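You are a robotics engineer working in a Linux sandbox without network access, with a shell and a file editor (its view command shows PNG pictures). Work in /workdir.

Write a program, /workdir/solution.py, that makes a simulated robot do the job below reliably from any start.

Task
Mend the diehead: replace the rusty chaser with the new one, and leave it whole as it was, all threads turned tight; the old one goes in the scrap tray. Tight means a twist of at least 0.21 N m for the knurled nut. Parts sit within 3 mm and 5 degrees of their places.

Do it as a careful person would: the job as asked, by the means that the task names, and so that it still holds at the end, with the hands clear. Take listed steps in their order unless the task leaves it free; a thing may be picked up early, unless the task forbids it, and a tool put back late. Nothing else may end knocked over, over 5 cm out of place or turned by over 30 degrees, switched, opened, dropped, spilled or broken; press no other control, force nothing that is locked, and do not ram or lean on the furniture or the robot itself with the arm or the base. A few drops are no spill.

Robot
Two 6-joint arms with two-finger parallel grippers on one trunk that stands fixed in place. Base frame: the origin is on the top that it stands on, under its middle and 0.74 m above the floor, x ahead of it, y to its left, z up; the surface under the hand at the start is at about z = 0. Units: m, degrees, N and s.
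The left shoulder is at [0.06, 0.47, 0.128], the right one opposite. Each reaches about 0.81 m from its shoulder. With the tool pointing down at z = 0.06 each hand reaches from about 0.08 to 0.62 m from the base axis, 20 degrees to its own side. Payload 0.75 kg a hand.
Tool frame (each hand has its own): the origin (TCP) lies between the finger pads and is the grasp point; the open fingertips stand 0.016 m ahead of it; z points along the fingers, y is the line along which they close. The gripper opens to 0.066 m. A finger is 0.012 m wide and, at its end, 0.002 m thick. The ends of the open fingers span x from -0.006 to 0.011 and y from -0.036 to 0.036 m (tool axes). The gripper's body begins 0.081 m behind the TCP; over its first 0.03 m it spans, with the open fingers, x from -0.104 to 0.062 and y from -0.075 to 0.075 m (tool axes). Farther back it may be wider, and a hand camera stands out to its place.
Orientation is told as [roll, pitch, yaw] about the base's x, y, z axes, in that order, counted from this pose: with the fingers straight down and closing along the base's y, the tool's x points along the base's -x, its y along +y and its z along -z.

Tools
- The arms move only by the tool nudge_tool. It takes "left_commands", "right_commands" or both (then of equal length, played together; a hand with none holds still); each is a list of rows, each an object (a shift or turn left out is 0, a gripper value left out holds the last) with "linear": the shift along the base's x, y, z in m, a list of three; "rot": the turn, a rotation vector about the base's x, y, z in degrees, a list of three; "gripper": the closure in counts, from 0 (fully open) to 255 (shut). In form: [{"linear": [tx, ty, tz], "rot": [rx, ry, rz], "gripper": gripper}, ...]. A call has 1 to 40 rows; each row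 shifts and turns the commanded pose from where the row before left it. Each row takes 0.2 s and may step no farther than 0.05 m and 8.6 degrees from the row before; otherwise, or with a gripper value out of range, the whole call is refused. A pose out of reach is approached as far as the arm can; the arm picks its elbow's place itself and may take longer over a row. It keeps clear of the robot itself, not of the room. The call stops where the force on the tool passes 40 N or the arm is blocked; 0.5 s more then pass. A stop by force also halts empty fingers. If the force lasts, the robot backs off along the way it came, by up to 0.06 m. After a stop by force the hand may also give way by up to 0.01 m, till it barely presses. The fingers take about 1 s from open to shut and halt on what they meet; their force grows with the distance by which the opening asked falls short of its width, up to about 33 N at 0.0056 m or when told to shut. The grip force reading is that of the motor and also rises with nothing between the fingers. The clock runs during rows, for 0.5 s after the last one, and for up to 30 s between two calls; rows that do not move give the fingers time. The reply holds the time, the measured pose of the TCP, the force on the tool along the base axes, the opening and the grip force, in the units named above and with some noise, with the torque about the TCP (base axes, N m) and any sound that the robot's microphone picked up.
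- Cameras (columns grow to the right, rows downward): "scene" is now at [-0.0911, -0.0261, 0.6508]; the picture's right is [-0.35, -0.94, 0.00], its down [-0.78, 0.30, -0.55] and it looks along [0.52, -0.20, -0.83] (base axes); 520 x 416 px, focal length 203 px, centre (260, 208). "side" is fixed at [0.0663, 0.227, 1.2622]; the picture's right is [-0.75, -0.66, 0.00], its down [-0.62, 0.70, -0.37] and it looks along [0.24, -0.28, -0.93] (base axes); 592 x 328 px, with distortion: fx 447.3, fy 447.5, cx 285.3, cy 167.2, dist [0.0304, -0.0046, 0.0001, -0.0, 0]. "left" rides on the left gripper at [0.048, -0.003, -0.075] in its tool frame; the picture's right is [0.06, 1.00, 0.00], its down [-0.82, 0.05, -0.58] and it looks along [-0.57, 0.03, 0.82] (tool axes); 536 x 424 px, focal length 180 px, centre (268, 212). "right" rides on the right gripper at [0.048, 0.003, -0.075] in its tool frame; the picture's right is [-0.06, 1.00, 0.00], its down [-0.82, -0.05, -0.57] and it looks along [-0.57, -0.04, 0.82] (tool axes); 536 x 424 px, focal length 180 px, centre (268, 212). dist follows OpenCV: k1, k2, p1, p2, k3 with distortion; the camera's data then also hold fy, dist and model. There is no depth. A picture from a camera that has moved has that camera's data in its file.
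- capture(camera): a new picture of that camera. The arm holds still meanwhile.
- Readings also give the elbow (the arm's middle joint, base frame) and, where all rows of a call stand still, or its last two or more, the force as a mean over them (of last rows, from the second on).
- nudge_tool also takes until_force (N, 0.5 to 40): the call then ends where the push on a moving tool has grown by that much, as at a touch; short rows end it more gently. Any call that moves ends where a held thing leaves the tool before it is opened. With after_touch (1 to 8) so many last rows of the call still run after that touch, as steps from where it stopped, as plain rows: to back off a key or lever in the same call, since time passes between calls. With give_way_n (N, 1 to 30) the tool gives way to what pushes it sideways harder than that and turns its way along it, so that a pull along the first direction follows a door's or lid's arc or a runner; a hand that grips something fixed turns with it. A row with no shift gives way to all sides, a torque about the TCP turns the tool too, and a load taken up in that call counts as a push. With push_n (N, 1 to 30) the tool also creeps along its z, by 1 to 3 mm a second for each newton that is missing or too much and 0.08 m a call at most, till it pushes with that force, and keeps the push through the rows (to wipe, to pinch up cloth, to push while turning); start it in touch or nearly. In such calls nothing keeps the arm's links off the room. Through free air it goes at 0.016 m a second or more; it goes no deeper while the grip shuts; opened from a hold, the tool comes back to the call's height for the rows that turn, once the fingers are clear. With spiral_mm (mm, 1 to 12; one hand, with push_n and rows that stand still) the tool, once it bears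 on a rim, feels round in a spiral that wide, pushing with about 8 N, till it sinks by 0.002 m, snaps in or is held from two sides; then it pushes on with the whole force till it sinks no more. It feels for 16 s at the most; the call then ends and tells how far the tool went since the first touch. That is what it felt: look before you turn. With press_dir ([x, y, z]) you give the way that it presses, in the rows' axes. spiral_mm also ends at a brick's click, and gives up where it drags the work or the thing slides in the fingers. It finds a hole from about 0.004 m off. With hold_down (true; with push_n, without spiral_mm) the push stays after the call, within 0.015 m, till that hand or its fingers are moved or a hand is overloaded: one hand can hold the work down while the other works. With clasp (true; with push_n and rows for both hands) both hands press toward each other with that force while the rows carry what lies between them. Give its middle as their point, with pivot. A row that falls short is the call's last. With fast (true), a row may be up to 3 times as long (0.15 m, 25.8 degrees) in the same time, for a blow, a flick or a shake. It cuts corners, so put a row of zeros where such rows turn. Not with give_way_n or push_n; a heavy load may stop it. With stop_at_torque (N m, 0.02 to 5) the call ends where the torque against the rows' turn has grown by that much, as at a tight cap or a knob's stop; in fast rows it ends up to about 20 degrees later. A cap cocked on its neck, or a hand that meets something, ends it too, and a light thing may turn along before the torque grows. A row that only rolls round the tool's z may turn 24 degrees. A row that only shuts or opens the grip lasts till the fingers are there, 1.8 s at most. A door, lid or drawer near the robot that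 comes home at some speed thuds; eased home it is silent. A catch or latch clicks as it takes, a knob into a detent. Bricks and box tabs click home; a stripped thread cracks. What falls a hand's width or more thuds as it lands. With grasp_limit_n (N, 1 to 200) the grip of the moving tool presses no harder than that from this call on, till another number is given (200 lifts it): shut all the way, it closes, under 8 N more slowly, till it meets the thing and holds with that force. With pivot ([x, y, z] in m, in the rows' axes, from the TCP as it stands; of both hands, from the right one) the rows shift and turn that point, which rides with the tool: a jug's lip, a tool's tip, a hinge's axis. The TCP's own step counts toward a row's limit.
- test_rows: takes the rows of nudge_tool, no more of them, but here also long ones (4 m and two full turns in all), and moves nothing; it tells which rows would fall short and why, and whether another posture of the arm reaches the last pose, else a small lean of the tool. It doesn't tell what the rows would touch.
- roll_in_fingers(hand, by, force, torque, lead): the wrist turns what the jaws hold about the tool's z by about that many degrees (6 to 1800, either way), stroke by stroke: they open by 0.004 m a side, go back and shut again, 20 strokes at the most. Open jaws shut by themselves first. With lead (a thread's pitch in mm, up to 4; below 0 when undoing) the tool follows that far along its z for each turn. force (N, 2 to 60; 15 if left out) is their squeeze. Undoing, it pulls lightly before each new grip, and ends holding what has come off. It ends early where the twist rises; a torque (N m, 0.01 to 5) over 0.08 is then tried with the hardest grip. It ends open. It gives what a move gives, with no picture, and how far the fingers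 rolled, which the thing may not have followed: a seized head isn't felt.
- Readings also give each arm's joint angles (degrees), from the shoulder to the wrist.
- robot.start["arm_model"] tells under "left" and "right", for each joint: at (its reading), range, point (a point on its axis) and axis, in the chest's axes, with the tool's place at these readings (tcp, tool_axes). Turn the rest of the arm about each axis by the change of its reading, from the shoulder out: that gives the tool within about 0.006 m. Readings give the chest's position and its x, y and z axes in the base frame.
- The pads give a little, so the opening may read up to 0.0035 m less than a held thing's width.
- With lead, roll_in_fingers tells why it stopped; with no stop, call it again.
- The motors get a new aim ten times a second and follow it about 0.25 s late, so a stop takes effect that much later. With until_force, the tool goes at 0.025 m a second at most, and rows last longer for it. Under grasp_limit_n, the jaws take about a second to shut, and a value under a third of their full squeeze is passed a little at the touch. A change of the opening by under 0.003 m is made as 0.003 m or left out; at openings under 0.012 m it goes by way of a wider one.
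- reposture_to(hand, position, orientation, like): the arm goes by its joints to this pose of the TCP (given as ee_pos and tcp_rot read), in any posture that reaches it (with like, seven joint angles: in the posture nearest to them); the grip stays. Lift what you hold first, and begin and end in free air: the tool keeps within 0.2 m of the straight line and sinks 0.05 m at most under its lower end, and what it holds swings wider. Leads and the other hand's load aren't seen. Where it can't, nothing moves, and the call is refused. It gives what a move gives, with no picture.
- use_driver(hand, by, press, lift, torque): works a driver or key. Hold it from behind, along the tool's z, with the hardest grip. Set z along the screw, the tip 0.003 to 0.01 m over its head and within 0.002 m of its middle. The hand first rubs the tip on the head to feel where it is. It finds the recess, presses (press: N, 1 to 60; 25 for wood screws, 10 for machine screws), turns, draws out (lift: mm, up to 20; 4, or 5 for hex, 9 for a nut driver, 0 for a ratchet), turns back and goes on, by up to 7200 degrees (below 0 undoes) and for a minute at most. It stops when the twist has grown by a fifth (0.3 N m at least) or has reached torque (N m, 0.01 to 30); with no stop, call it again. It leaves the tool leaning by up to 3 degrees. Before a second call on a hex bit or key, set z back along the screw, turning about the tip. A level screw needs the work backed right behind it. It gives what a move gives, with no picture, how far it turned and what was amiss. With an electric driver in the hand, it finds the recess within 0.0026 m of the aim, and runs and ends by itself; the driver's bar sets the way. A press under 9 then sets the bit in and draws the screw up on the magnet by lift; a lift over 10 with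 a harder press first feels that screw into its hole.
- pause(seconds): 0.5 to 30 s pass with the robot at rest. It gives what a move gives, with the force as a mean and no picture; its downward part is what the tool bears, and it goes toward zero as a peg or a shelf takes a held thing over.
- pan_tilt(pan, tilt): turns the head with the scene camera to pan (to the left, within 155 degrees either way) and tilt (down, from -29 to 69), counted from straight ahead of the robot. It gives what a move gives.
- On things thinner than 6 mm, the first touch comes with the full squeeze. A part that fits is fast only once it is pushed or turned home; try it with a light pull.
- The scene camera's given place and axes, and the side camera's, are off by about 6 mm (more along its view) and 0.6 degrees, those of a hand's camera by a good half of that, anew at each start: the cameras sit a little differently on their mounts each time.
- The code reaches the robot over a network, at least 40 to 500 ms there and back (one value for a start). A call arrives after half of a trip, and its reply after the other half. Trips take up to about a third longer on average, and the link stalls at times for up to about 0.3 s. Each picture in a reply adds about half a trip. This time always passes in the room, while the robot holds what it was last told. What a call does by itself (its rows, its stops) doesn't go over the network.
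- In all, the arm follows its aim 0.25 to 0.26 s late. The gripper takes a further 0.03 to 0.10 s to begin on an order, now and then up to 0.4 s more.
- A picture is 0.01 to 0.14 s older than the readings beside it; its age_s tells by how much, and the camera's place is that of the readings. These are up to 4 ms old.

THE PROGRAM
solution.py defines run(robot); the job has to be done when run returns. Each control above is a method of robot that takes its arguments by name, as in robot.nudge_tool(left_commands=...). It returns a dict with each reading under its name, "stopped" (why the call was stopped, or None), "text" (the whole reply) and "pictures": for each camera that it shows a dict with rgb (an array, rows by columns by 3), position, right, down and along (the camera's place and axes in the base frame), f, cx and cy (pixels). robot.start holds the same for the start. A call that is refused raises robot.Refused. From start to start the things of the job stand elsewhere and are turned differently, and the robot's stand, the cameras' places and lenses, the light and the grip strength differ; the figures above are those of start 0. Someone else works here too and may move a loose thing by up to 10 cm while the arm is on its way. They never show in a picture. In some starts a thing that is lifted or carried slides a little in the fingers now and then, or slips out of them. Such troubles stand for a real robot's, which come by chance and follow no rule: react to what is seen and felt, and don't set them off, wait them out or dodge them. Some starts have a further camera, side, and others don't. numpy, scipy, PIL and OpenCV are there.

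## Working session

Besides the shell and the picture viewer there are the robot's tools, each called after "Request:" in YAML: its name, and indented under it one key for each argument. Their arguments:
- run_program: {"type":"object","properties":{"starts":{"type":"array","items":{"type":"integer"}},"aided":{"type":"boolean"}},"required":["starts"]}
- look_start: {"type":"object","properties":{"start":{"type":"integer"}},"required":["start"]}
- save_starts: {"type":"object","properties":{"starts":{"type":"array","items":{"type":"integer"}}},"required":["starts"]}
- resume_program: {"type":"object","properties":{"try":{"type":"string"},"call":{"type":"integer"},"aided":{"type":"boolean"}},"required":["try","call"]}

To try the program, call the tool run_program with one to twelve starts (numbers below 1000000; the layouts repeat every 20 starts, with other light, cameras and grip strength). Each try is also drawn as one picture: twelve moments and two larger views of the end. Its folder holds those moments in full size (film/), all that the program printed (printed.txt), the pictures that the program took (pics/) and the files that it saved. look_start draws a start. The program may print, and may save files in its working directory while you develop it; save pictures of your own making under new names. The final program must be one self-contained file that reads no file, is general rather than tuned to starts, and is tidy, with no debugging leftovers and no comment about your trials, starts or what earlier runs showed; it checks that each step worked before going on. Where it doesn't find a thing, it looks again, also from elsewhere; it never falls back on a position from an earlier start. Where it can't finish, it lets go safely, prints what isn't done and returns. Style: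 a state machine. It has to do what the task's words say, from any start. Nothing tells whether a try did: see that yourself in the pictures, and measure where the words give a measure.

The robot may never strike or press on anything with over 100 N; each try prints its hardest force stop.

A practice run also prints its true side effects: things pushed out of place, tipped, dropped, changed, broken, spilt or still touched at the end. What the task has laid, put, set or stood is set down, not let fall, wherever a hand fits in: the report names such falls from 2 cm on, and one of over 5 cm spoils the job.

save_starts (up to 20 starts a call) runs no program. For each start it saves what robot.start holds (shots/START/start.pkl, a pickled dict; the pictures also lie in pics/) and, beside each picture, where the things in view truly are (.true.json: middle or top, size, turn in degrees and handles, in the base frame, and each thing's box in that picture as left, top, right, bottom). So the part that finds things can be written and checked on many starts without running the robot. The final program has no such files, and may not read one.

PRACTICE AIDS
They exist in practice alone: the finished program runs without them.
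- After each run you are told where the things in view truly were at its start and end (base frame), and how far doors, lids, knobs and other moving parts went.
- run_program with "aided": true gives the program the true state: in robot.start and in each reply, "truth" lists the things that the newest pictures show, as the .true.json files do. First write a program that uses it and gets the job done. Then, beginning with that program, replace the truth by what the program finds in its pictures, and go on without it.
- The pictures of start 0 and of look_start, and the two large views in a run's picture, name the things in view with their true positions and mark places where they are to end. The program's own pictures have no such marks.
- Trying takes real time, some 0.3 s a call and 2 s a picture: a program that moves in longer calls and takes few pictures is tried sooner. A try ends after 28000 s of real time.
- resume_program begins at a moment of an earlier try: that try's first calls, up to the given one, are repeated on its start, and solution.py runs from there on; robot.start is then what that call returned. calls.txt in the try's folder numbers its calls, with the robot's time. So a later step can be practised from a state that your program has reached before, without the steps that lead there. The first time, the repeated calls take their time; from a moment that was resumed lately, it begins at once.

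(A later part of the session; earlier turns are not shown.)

Request:
run_program:
  starts: [351,352,353,354,355,356,357,358]

```text
start 351: the program ran to its end; ended at 1264 s after 673 calls; force stops 0; side effects: none; picture: runs/050_start351/film.png
truly, at the start (base frame, m): chaser middle [0.331, 0.009, 0.045], turned -45.0 degrees; chaser middle [0.331, 0.057, 0.045], turned 45.0 degrees; new chaser middle [0.189, 0.129, 0.015], turned 34.0 degrees; die head cover middle [0.307, 0.033, 0.07], turned -90.0 degrees; pipe guide middle [0.307, 0.033, 0.077], turned -90.0 degrees; knurled nut middle [0.307, 0.078, 0.086], turned -90.0 degrees; knurled nut middle [0.307, -0.012, 0.086], turned -90.0 degrees; scrap tray top [0.362, -0.146, 0.004], turned -89.0 degrees; scrap tray middle [0.362, -0.146, 0.015], turned -89.0 degrees; green banded die middle [0.369, -0.26, 0.009], turned -90.0 degrees; red banded die middle [0.295, -0.26, 0.007], turned -90.0 degrees; blue ringed tap middle [0.287, -0.344, 0.064], turned -90.0 degrees; yellow ringed tap middle [0.352, -0.344, 0.049], turned -90.0 degrees; green ringed tap middle [0.417, -0.344, 0.061], turned -90.0 degrees; blue banded die middle [0.22, -0.26, 0.011], turned -90.0 degrees; stop rod middle [0.374, 0.25, 0.059], turned -90.0 degrees
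truly, at the end (base frame, m): chaser middle [0.331, 0.009, 0.045], turned -45.0 degrees; chaser middle [0.331, 0.057, 0.045], turned 45.0 degrees; new chaser middle [0.283, 0.057, 0.045], turned 135.0 degrees; die head cover middle [0.307, 0.033, 0.07], turned -90.0 degrees; pipe guide middle [0.307, 0.033, 0.077], turned -90.0 degrees; knurled nut middle [0.307, 0.078, 0.086], turned 175.0 degrees; knurled nut middle [0.307, -0.012, 0.086], turned 107.0 degrees; rusty chaser middle [0.362, -0.146, 0.019], turned 91.0 degrees; scrap tray top [0.362, -0.146, 0.004], turned -89.0 degrees; blue ringed tap middle [0.287, -0.344, 0.064], turned -90.0 degrees; red ringed tap middle [0.222, -0.344, 0.054], turned -90.0 degrees; taper shank middle [0.287, 0.29, 0.047], turned -90.0 degrees; planet pin middle [0.2, 0.329, 0.036], turned -90.0 degrees; yellow ringed tap middle [0.352, -0.344, 0.049], turned -90.0 degrees; rod buffer middle [0.2, 0.382, 0.023], turned -90.0 degrees; sun gear spindle middle [0.374, 0.33, 0.058], turned -90.0 degrees
The left nut is tight at 0.43 N m.
The right nut is tight at 0.43 N m.
Done: the new chaser is in, the die head is whole and the rusty chaser is in the scrap tray.

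start 352: the program ran to its end; ended at 1374 s after 707 calls; force stops 0; side effects: none; picture: runs/050_start352/film.png
truly, at the start (base frame, m): chaser middle [0.381, -0.041, 0.045], turned -45.0 degrees; new chaser middle [0.219, 0.0, 0.015], turned -55.0 degrees; die head cover middle [0.357, -0.017, 0.07], turned -90.0 degrees; pipe guide middle [0.357, -0.017, 0.077], turned -90.0 degrees; knurled nut middle [0.357, 0.028, 0.086], turned -90.0 degrees; knurled nut middle [0.357, -0.062, 0.086], turned -90.0 degrees; scrap tray top [0.408, -0.18, 0.004], turned -82.0 degrees; stop rod middle [0.424, 0.2, 0.059], turned -90.0 degrees; planet pin middle [0.25, 0.185, 0.036], turned -90.0 degrees; taper shank middle [0.337, 0.24, 0.047], turned -90.0 degrees; planet pin middle [0.25, 0.232, 0.036], turned -90.0 degrees; sun gear spindle middle [0.424, 0.28, 0.058], turned -90.0 degrees; planet pin middle [0.25, 0.279, 0.036], turned -90.0 degrees; rod buffer middle [0.25, 0.332, 0.023], turned -90.0 degrees; scrap tray middle [0.408, -0.18, 0.015], turned -82.0 degrees; blue banded die middle [0.27, -0.31, 0.011], turned -90.0 degrees
truly, at the end (base frame, m): chaser middle [0.381, -0.041, 0.045], turned -45.0 degrees; new chaser middle [0.333, 0.008, 0.045], turned 135.0 degrees; die head cover middle [0.357, -0.017, 0.07], turned -90.0 degrees; pipe guide middle [0.357, -0.017, 0.077], turned -90.0 degrees; knurled nut middle [0.357, 0.028, 0.086], turned 112.0 degrees; knurled nut middle [0.357, -0.062, 0.086], turned -140.0 degrees; rusty chaser middle [0.41, -0.181, 0.019], turned 98.0 degrees; scrap tray top [0.408, -0.18, 0.004], turned -82.0 degrees; red ringed tap middle [0.272, -0.394, 0.054], turned -90.0 degrees; blue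 ringed tap middle [0.337, -0.394, 0.064], turned -90.0 degrees; rod buffer middle [0.25, 0.332, 0.023], turned -90.0 degrees; planet pin middle [0.25, 0.279, 0.036], turned -90.0 degrees; thrust collar middle [0.25, 0.388, 0.016], turned -90.0 degrees; flanged bush middle [0.25, 0.446, 0.021], turned -90.0 degrees; blue banded die middle [0.27, -0.31, 0.011], turned -90.0 degrees; planet pin middle [0.25, 0.232, 0.036], turned -90.0 degrees
The left nut is tight at 0.46 N m.
The right nut is tight at 0.46 N m.
Done: the new chaser is in, the die head is whole and the rusty chaser is in the scrap tray.

start 353: the program ran to its end; ended at 1440 s after 684 calls; force stops 0; side effects: none; picture: runs/050_start353/film.png
truly, at the start (base frame, m): chaser middle [0.331, 0.009, 0.045], turned -45.0 degrees; chaser middle [0.331, 0.057, 0.045], turned 45.0 degrees; new chaser middle [0.383, 0.178, 0.015], turned -167.0 degrees; die head cover middle [0.307, 0.033, 0.07], turned -90.0 degrees; pipe guide middle [0.307, 0.033, 0.077], turned -90.0 degrees; knurled nut middle [0.307, 0.078, 0.086], turned -90.0 degrees; knurled nut middle [0.307, -0.012, 0.086], turned -90.0 degrees; rusty chaser middle [0.283, 0.057, 0.045], turned 135.0 degrees; scrap tray top [0.354, -0.156, 0.004], turned -90.0 degrees; stop rod middle [0.374, 0.25, 0.059], turned -90.0 degrees; taper shank middle [0.287, 0.29, 0.047], turned -90.0 degrees; scrap tray middle [0.354, -0.156, 0.015], turned -90.0 degrees; planet pin middle [0.2, 0.235, 0.036], turned -90.0 degrees; planet pin middle [0.2, 0.282, 0.036], turned -90.0 degrees; sun gear spindle middle [0.374, 0.33, 0.058], turned -90.0 degrees; green banded die middle [0.369, -0.26, 0.009], turned -90.0 degrees
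truly, at the end (base frame, m): chaser middle [0.331, 0.009, 0.045], turned -45.0 degrees; new chaser middle [0.283, 0.057, 0.045], turned 135.0 degrees; die head cover middle [0.307, 0.034, 0.07], turned -90.0 degrees; pipe guide middle [0.307, 0.033, 0.077], turned -88.0 degrees; knurled nut middle [0.307, 0.078, 0.086], turned -180.0 degrees; knurled nut middle [0.307, -0.012, 0.086], turned 116.0 degrees; rusty chaser middle [0.355, -0.155, 0.019], turned 90.0 degrees; scrap tray top [0.354, -0.156, 0.004], turned -90.0 degrees; blue ringed tap middle [0.287, -0.344, 0.064], turned -90.0 degrees; red ringed tap middle [0.222, -0.344, 0.054], turned -90.0 degrees; planet pin middle [0.2, 0.329, 0.036], turned -90.0 degrees; taper shank middle [0.287, 0.29, 0.047], turned -90.0 degrees; planet pin middle [0.2, 0.282, 0.036], turned -90.0 degrees; yellow ringed tap middle [0.352, -0.344, 0.049], turned -90.0 degrees; rod buffer middle [0.2, 0.382, 0.023], turned -90.0 degrees; sun gear spindle middle [0.374, 0.33, 0.058], turned -90.0 degrees
fit_cover: the left hand was stopped: stopped in row 4 (left hand): the held thing left the tool; the commanded pose is now the measured one
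The left nut is tight at 0.42 N m.
The right nut is tight at 0.43 N m.
Done: the new chaser is in, the die head is whole and the rusty chaser is in the scrap tray.

start 354: the program ran to its end; ended at 1289 s after 652 calls; force stops 0; side effects: none; picture: runs/050_start354/film.png
truly, at the start (base frame, m): chaser middle [0.381, -0.041, 0.045], turned -45.0 degrees; chaser middle [0.381, 0.007, 0.045], turned 45.0 degrees; new chaser middle [0.337, 0.114, 0.015], turned -21.0 degrees; die head cover middle [0.357, -0.017, 0.07], turned -90.0 degrees; pipe guide middle [0.357, -0.017, 0.077], turned -90.0 degrees; knurled nut middle [0.357, 0.028, 0.086], turned -90.0 degrees; knurled nut middle [0.357, -0.062, 0.086], turned -90.0 degrees; scrap tray top [0.318, -0.196, 0.004], turned -98.0 degrees; scrap tray middle [0.318, -0.196, 0.015], turned -98.0 degrees; planet pin middle [0.25, 0.185, 0.036], turned -90.0 degrees; planet pin middle [0.25, 0.232, 0.036], turned -90.0 degrees; stop rod middle [0.424, 0.2, 0.059], turned -90.0 degrees; taper shank middle [0.337, 0.24, 0.047], turned -90.0 degrees; blue banded die middle [0.27, -0.31, 0.011], turned -90.0 degrees; blue ringed tap middle [0.337, -0.394, 0.064], turned -90.0 degrees; red banded die middle [0.345, -0.31, 0.007], turned -90.0 degrees
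truly, at the end (base frame, m): chaser middle [0.381, -0.041, 0.045], turned -45.0 degrees; new chaser middle [0.333, 0.007, 0.045], turned 135.0 degrees; die head cover middle [0.357, -0.016, 0.07], turned -90.0 degrees; pipe guide middle [0.357, -0.017, 0.077], turned -90.0 degrees; knurled nut middle [0.357, 0.028, 0.086], turned 107.0 degrees; knurled nut middle [0.357, -0.062, 0.086], turned 107.0 degrees; rusty chaser middle [0.319, -0.195, 0.019], turned 81.0 degrees; scrap tray top [0.318, -0.196, 0.004], turned -98.0 degrees; red ringed tap middle [0.272, -0.394, 0.054], turned -90.0 degrees; blue ringed tap middle [0.337, -0.394, 0.064], turned -90.0 degrees; rod buffer middle [0.25, 0.332, 0.023], turned -90.0 degrees; planet pin middle [0.25, 0.279, 0.036], turned -90.0 degrees; thrust collar middle [0.25, 0.388, 0.016], turned -90.0 degrees; flanged bush middle [0.25, 0.446, 0.021], turned -90.0 degrees; blue banded die middle [0.27, -0.31, 0.011], turned -90.0 degrees; planet pin middle [0.25, 0.232, 0.036], turned -90.0 degrees
The left nut is tight at 0.45 N m.
The right nut is tight at 0.46 N m.
Done: the new chaser is in, the die head is whole and the rusty chaser is in the scrap tray.

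start 355: the program ran to its end; ended at 1318 s after 697 calls; force stops 0; side effects: none; picture: runs/050_start355/film.png
truly, at the start (base frame, m): chaser middle [0.381, -0.091, 0.045], turned -45.0 degrees; new chaser middle [0.267, -0.05, 0.015], turned 50.0 degrees; chaser middle [0.333, -0.091, 0.045], turned -135.0 degrees; die head cover middle [0.357, -0.067, 0.07], turned -90.0 degrees; pipe guide middle [0.357, -0.067, 0.077], turned -90.0 degrees; knurled nut middle [0.357, -0.022, 0.086], turned -90.0 degrees; knurled nut middle [0.357, -0.112, 0.086], turned -90.0 degrees; scrap tray top [0.393, -0.25, 0.004], turned -81.0 degrees; stop rod middle [0.424, 0.15, 0.059], turned -90.0 degrees; blue ringed tap middle [0.337, -0.444, 0.064], turned -90.0 degrees; green ringed tap middle [0.467, -0.444, 0.061], turned -90.0 degrees; taper shank middle [0.337, 0.19, 0.047], turned -90.0 degrees; yellow ringed tap middle [0.402, -0.444, 0.049], turned -90.0 degrees; planet pin middle [0.25, 0.135, 0.036], turned -90.0 degrees; green banded die middle [0.419, -0.36, 0.009], turned -90.0 degrees; planet pin middle [0.25, 0.182, 0.036], turned -90.0 degrees
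truly, at the end (base frame, m): chaser middle [0.381, -0.091, 0.045], turned -45.0 degrees; new chaser middle [0.333, -0.043, 0.045], turned 135.0 degrees; die head cover middle [0.357, -0.067, 0.07], turned -90.0 degrees; pipe guide middle [0.358, -0.067, 0.077], turned -90.0 degrees; knurled nut middle [0.357, -0.022, 0.086], turned 81.0 degrees; knurled nut middle [0.357, -0.112, 0.086], turned -111.0 degrees; rusty chaser middle [0.394, -0.249, 0.019], turned 99.0 degrees; scrap tray top [0.393, -0.25, 0.004], turned -81.0 degrees; red ringed tap middle [0.272, -0.444, 0.054], turned -90.0 degrees; blue ringed tap middle [0.337, -0.444, 0.064], turned -90.0 degrees; flanged bush middle [0.25, 0.396, 0.021], turned -90.0 degrees; thrust collar middle [0.25, 0.338, 0.016], turned -90.0 degrees; rod buffer middle [0.25, 0.282, 0.023], turned -90.0 degrees; blue banded die middle [0.27, -0.36, 0.011], turned -90.0 degrees; planet pin middle [0.25, 0.229, 0.036], turned -90.0 degrees; planet gear middle [0.252, 0.46, 0.023], turned -68.0 degrees
The left nut is tight at 0.42 N m.
The right nut is tight at 0.45 N m.
Done: the new chaser is in, the die head is whole and the rusty chaser is in the scrap tray.

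start 356: the program ran to its end; ended at 1288 s after 667 calls; force stops 0; side effects: none; picture: runs/050_start356/film.png
truly, at the start (base frame, m): chaser middle [0.331, -0.041, 0.045], turned -45.0 degrees; chaser middle [0.331, 0.007, 0.045], turned 45.0 degrees; new chaser middle [0.195, 0.047, 0.015], turned -88.0 degrees; chaser middle [0.283, -0.041, 0.045], turned -135.0 degrees; die head cover middle [0.307, -0.017, 0.07], turned -90.0 degrees; pipe guide middle [0.307, -0.017, 0.077], turned -90.0 degrees; knurled nut middle [0.307, 0.028, 0.086], turned -90.0 degrees; knurled nut middle [0.307, -0.062, 0.086], turned -90.0 degrees; rusty chaser middle [0.283, 0.007, 0.045], turned 135.0 degrees; scrap tray top [0.188, -0.177, 0.004], turned -68.0 degrees; stop rod middle [0.374, 0.2, 0.059], turned -90.0 degrees; taper shank middle [0.287, 0.24, 0.047], turned -90.0 degrees; sun gear spindle middle [0.374, 0.28, 0.058], turned -90.0 degrees; planet pin middle [0.2, 0.185, 0.036], turned -90.0 degrees; planet pin middle [0.2, 0.232, 0.036], turned -90.0 degrees; scrap tray middle [0.188, -0.177, 0.015], turned -68.0 degrees
truly, at the end (base frame, m): chaser middle [0.331, -0.041, 0.045], turned -45.0 degrees; new chaser middle [0.283, 0.008, 0.045], turned 135.0 degrees; die head cover middle [0.307, -0.016, 0.07], turned -90.0 degrees; pipe guide middle [0.307, -0.017, 0.077], turned -91.0 degrees; knurled nut middle [0.307, 0.028, 0.086], turned 105.0 degrees; knurled nut middle [0.307, -0.062, 0.086], turned -134.0 degrees; rusty chaser middle [0.189, -0.175, 0.019], turned 112.0 degrees; scrap tray top [0.188, -0.177, 0.004], turned -68.0 degrees; blue ringed tap middle [0.287, -0.394, 0.064], turned -90.0 degrees; red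 ringed tap middle [0.222, -0.394, 0.054], turned -90.0 degrees; rod buffer middle [0.2, 0.332, 0.023], turned -90.0 degrees; yellow ringed tap middle [0.352, -0.394, 0.049], turned -90.0 degrees; planet pin middle [0.2, 0.279, 0.036], turned -90.0 degrees; thrust collar middle [0.2, 0.388, 0.016], turned -90.0 degrees; blue banded die middle [0.22, -0.31, 0.011], turned -90.0 degrees; flanged bush middle [0.2, 0.446, 0.021], turned -90.0 degrees
The left nut is tight at 0.44 N m.
The right nut is tight at 0.43 N m.
Done: the new chaser is in, the die head is whole and the rusty chaser is in the scrap tray.

start 357: the program ran to its end; ended at 1419 s after 726 calls; force stops 0; side effects: none; picture: runs/050_start357/film.png
truly, at the start (base frame, m): chaser middle [0.381, -0.041, 0.045], turned -45.0 degrees; chaser middle [0.381, 0.007, 0.045], turned 45.0 degrees; new chaser middle [0.481, -0.005, 0.015], turned -18.0 degrees; die head cover middle [0.357, -0.017, 0.07], turned -90.0 degrees; pipe guide middle [0.357, -0.017, 0.077], turned -90.0 degrees; knurled nut middle [0.357, 0.028, 0.086], turned -90.0 degrees; knurled nut middle [0.357, -0.062, 0.086], turned -90.0 degrees; scrap tray top [0.439, -0.195, 0.004], turned -81.0 degrees; stop rod middle [0.424, 0.2, 0.059], turned -90.0 degrees; planet pin middle [0.25, 0.185, 0.036], turned -90.0 degrees; taper shank middle [0.337, 0.24, 0.047], turned -90.0 degrees; planet pin middle [0.25, 0.232, 0.036], turned -90.0 degrees; blue ringed tap middle [0.337, -0.394, 0.064], turned -90.0 degrees; red banded die middle [0.344, -0.31, 0.007], turned -90.0 degrees; scrap tray middle [0.439, -0.195, 0.015], turned -81.0 degrees; blue banded die middle [0.27, -0.31, 0.011], turned -90.0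 degrees
truly, at the end (base frame, m): chaser middle [0.381, -0.041, 0.045], turned -45.0 degrees; chaser middle [0.381, 0.007, 0.045], turned 45.0 degrees; new chaser middle [0.333, 0.007, 0.045], turned 135.0 degrees; die head cover middle [0.357, -0.017, 0.07], turned -90.0 degrees; pipe guide middle [0.357, -0.016, 0.077], turned -90.0 degrees; knurled nut middle [0.357, 0.028, 0.086], turned 107.0 degrees; knurled nut middle [0.357, -0.062, 0.086], turned 118.0 degrees; rusty chaser middle [0.441, -0.193, 0.019], turned 100.0 degrees; scrap tray top [0.439, -0.195, 0.004], turned -81.0 degrees; red ringed tap middle [0.272, -0.394, 0.054], turned -90.0 degrees; blue ringed tap middle [0.337, -0.394, 0.064], turned -90.0 degrees; rod buffer middle [0.25, 0.332, 0.023], turned -90.0 degrees; planet pin middle [0.25, 0.279, 0.036], turned -90.0 degrees; thrust collar middle [0.25, 0.388, 0.016], turned -90.0 degrees; flanged bush middle [0.25, 0.446, 0.021], turned -90.0 degrees; blue banded die middle [0.27, -0.31, 0.011], turned -90.0 degrees
fit_chasers: the new chaser doesn't go all the way down
The left nut is tight at 0.48 N m.
The right nut is tight at 0.43 N m.
Done: the new chaser is in, the die head is whole and the rusty chaser is in the scrap tray.

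start 358: the program ran to its end; ended at 1751 s after 840 calls; force stops 0; side effects: none; picture: runs/050_start358/film.png
truly, at the start (base frame, m): chaser middle [0.331, 0.059, 0.045], turned -45.0 degrees; chaser middle [0.331, 0.107, 0.045], turned 45.0 degrees; new chaser middle [0.304, 0.208, 0.015], turned 115.0 degrees; chaser middle [0.283, 0.059, 0.045], turned -135.0 degrees; die head cover middle [0.307, 0.083, 0.07], turned -90.0 degrees; pipe guide middle [0.307, 0.083, 0.077], turned -90.0 degrees; knurled nut middle [0.307, 0.128, 0.086], turned -90.0 degrees; knurled nut middle [0.307, 0.038, 0.086], turned -90.0 degrees; rusty chaser middle [0.283, 0.107, 0.045], turned 135.0 degrees; scrap tray top [0.302, -0.075, 0.004], turned -91.0 degrees; stop rod middle [0.374, 0.3, 0.059], turned -90.0 degrees; scrap tray middle [0.302, -0.075, 0.015], turned -91.0 degrees; sun gear spindle middle [0.374, 0.38, 0.058], turned -90.0 degrees; taper shank middle [0.287, 0.34, 0.047], turned -90.0 degrees; green banded die middle [0.369, -0.21, 0.009], turned -90.0 degrees; red banded die middle [0.295, -0.21, 0.007], turned -90.0 degrees
truly, at the end (base frame, m): chaser middle [0.331, 0.059, 0.045], turned -45.0 degrees; chaser middle [0.331, 0.107, 0.045], turned 45.0 degrees; new chaser middle [0.283, 0.108, 0.045], turned 135.0 degrees; die head cover middle [0.307, 0.083, 0.07], turned -90.0 degrees; pipe guide middle [0.307, 0.083, 0.077], turned -90.0 degrees; knurled nut middle [0.307, 0.128, 0.086], turned 177.0 degrees; knurled nut middle [0.307, 0.038, 0.086], turned -4.0 degrees; rusty chaser middle [0.291, -0.051, 0.019], turned 89.0 degrees; scrap tray top [0.302, -0.075, 0.004], turned -91.0 degrees; blue ringed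 tap middle [0.287, -0.294, 0.064], turned -90.0 degrees; red ringed tap middle [0.222, -0.294, 0.054], turned -90.0 degrees; taper shank middle [0.287, 0.34, 0.047], turned -90.0 degrees; planet pin middle [0.2, 0.379, 0.036], turned -90.0 degrees; planet pin middle [0.2, 0.332, 0.036], turned -90.0 degrees; stop rod middle [0.374, 0.3, 0.059], turned -90.0 degrees; yellow ringed tap middle [0.352, -0.294, 0.049], turned -90.0 degrees
The left nut is tight at 0.47 N m.
fit_nuts: the left hand was stopped: stopped in row 5 (left hand): the held thing left the tool; the commanded pose is now the measured one
fit_nuts: the left hand was stopped: stopped in row 5 (left hand): the held thing left the tool; the commanded pose is now the measured one
fit_nuts: the left hand was stopped: stopped in row 15 (left hand): the held thing left the tool; the commanded pose is now the measured one
The right nut is tight at 0.43 N m.
Done: the new chaser is in, the die head is whole and the rusty chaser is in the scrap tray.
```

View /workdir/runs/050_start358/film.png

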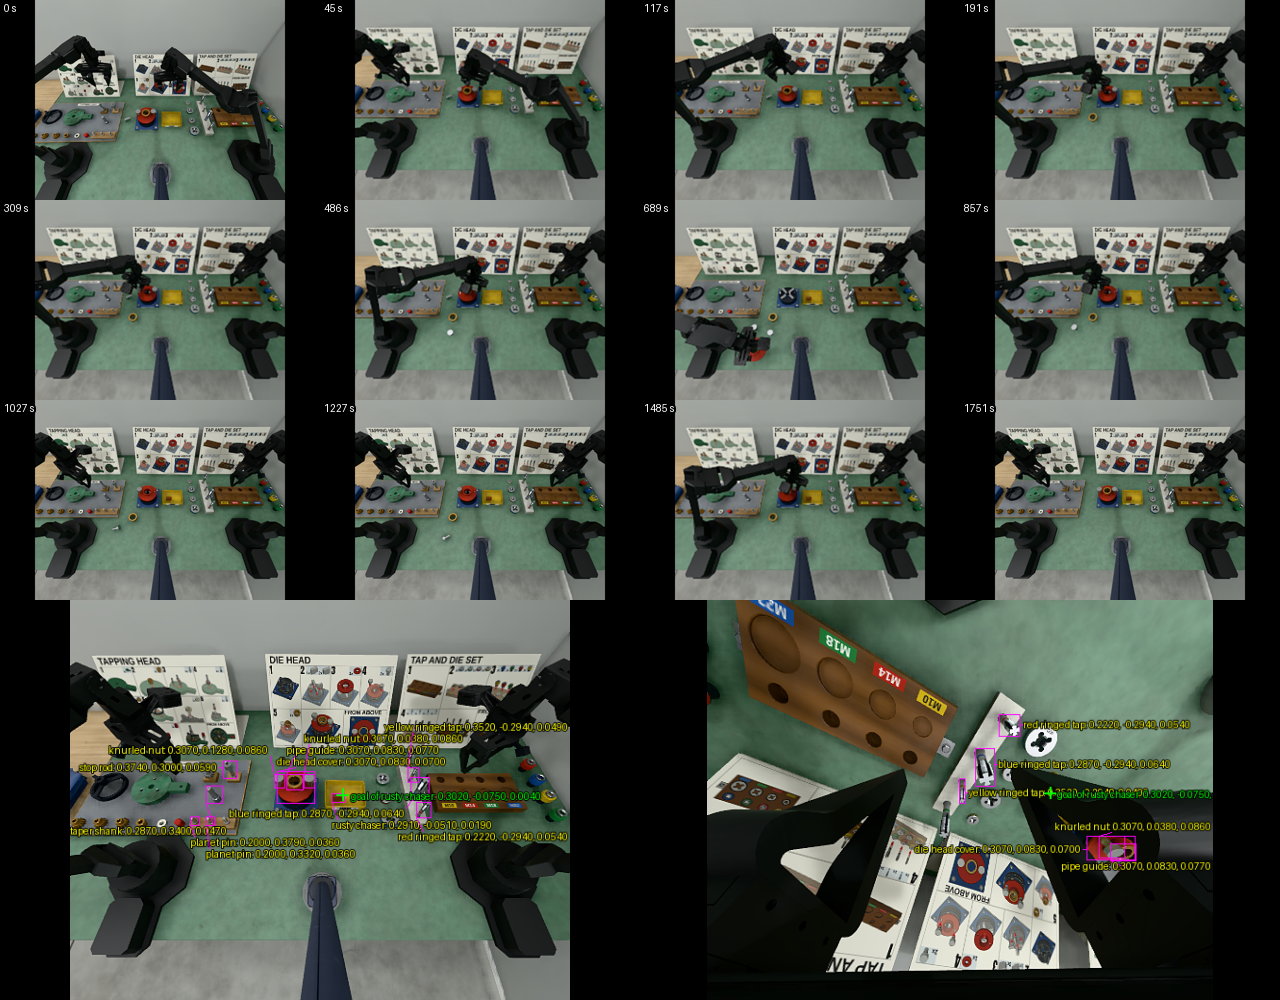

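```bash
cd /workdir && md5sum solution.py && grep -n -i "tray" solution.py | head -60; ls runs/050_start358/pics | wc -l; ls runs/050_start358/pics | tail -5; ls runs/050_start358/film
```

```text
3a0f92bd402ac074fa9d556fd4fffb45  solution.py
274:        """Whether mat, tray, die head or the known pixels surround the shape's silhouette, if it is at pose."""
577:TRAY = Shape("yellow", np.pi, [(*oblong(0.065, 0.05, 0.03, 0.005), 0.0)],
600:TRAY_FLOOR = 0.004
601:TRAY_ROOM = (0.06, 0.045, 0.028)
602:TRAY_PLACES = ((0, 0), (0.025, 0.012), (-0.025, 0.012), (0.025, -0.012), (-0.025, -0.012))
712:            astray = ramp(np.linalg.norm((middles - spot)[:, :2], axis=1) - self.shape.radius, 0.01, 0.03)
713:            score = total / 0.2 - astray - (1.1 - size) * self.unrest(rots, points[:, ::1 + 2 // stride], near)
1127:        self.tray = Part("scrap tray", TRAY)
1141:        return [part for part in [self.body, self.studs, self.tray, *self.movable]
1144:    def in_tray(self, part):
1145:        return self.tray in self.known() and bool((abs(apply(inverse(self.tray.pose), part.middle)) < TRAY_ROOM).all())
1259:            elif part.stands and not self.in_tray(part):
1310:            part.done = part is self.rusty and self.in_tray(part)
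1311:            part.lost = not (part.seated or part.done or (part.stands and not self.in_tray(part)))
1469:        """Close the fingers on a part, and once more if the arm strays meanwhile."""
1765:        self.new.lost = self.tray.lost = True
1803:            tray = self.tray.pose
1804:            goal = self.fetch(self.rusty, [tray @ upright(x, y, TRAY_FLOOR, yaw) for x, y in TRAY_PLACES
1808:            self.expect(hand, self.tray, 0.03)
1809:            self.set_down(self.rusty, self.tray.pose @ inverse(tray) @ goal)
1850:        hand = self.nearest_hands(self.tray.middle)[0]
1851:        self.overlook(hand, self.tray.middle, 0.15)
1852:        self.expect(hand, self.tray, 0.03)
1889:                goal = "in the scrap tray" if part is self.rusty else "fitted to the mended die head"
1902:                for part in [self.tray, *self.movable]:
1909:        print("Done: the new chaser is in, the die head is whole and the rusty chaser is in the scrap tray.")
392
892_left.png
895_right.json
895_right.png
896_right.json
896_right.png
00_0s.png
01_45s.png
02_117s.png
03_191s.png
04_309s.png
05_486s.png
06_689s.png
07_857s.png
08_1027s.png
09_1227s.png
10_1485s.png
11_1751s.png
```

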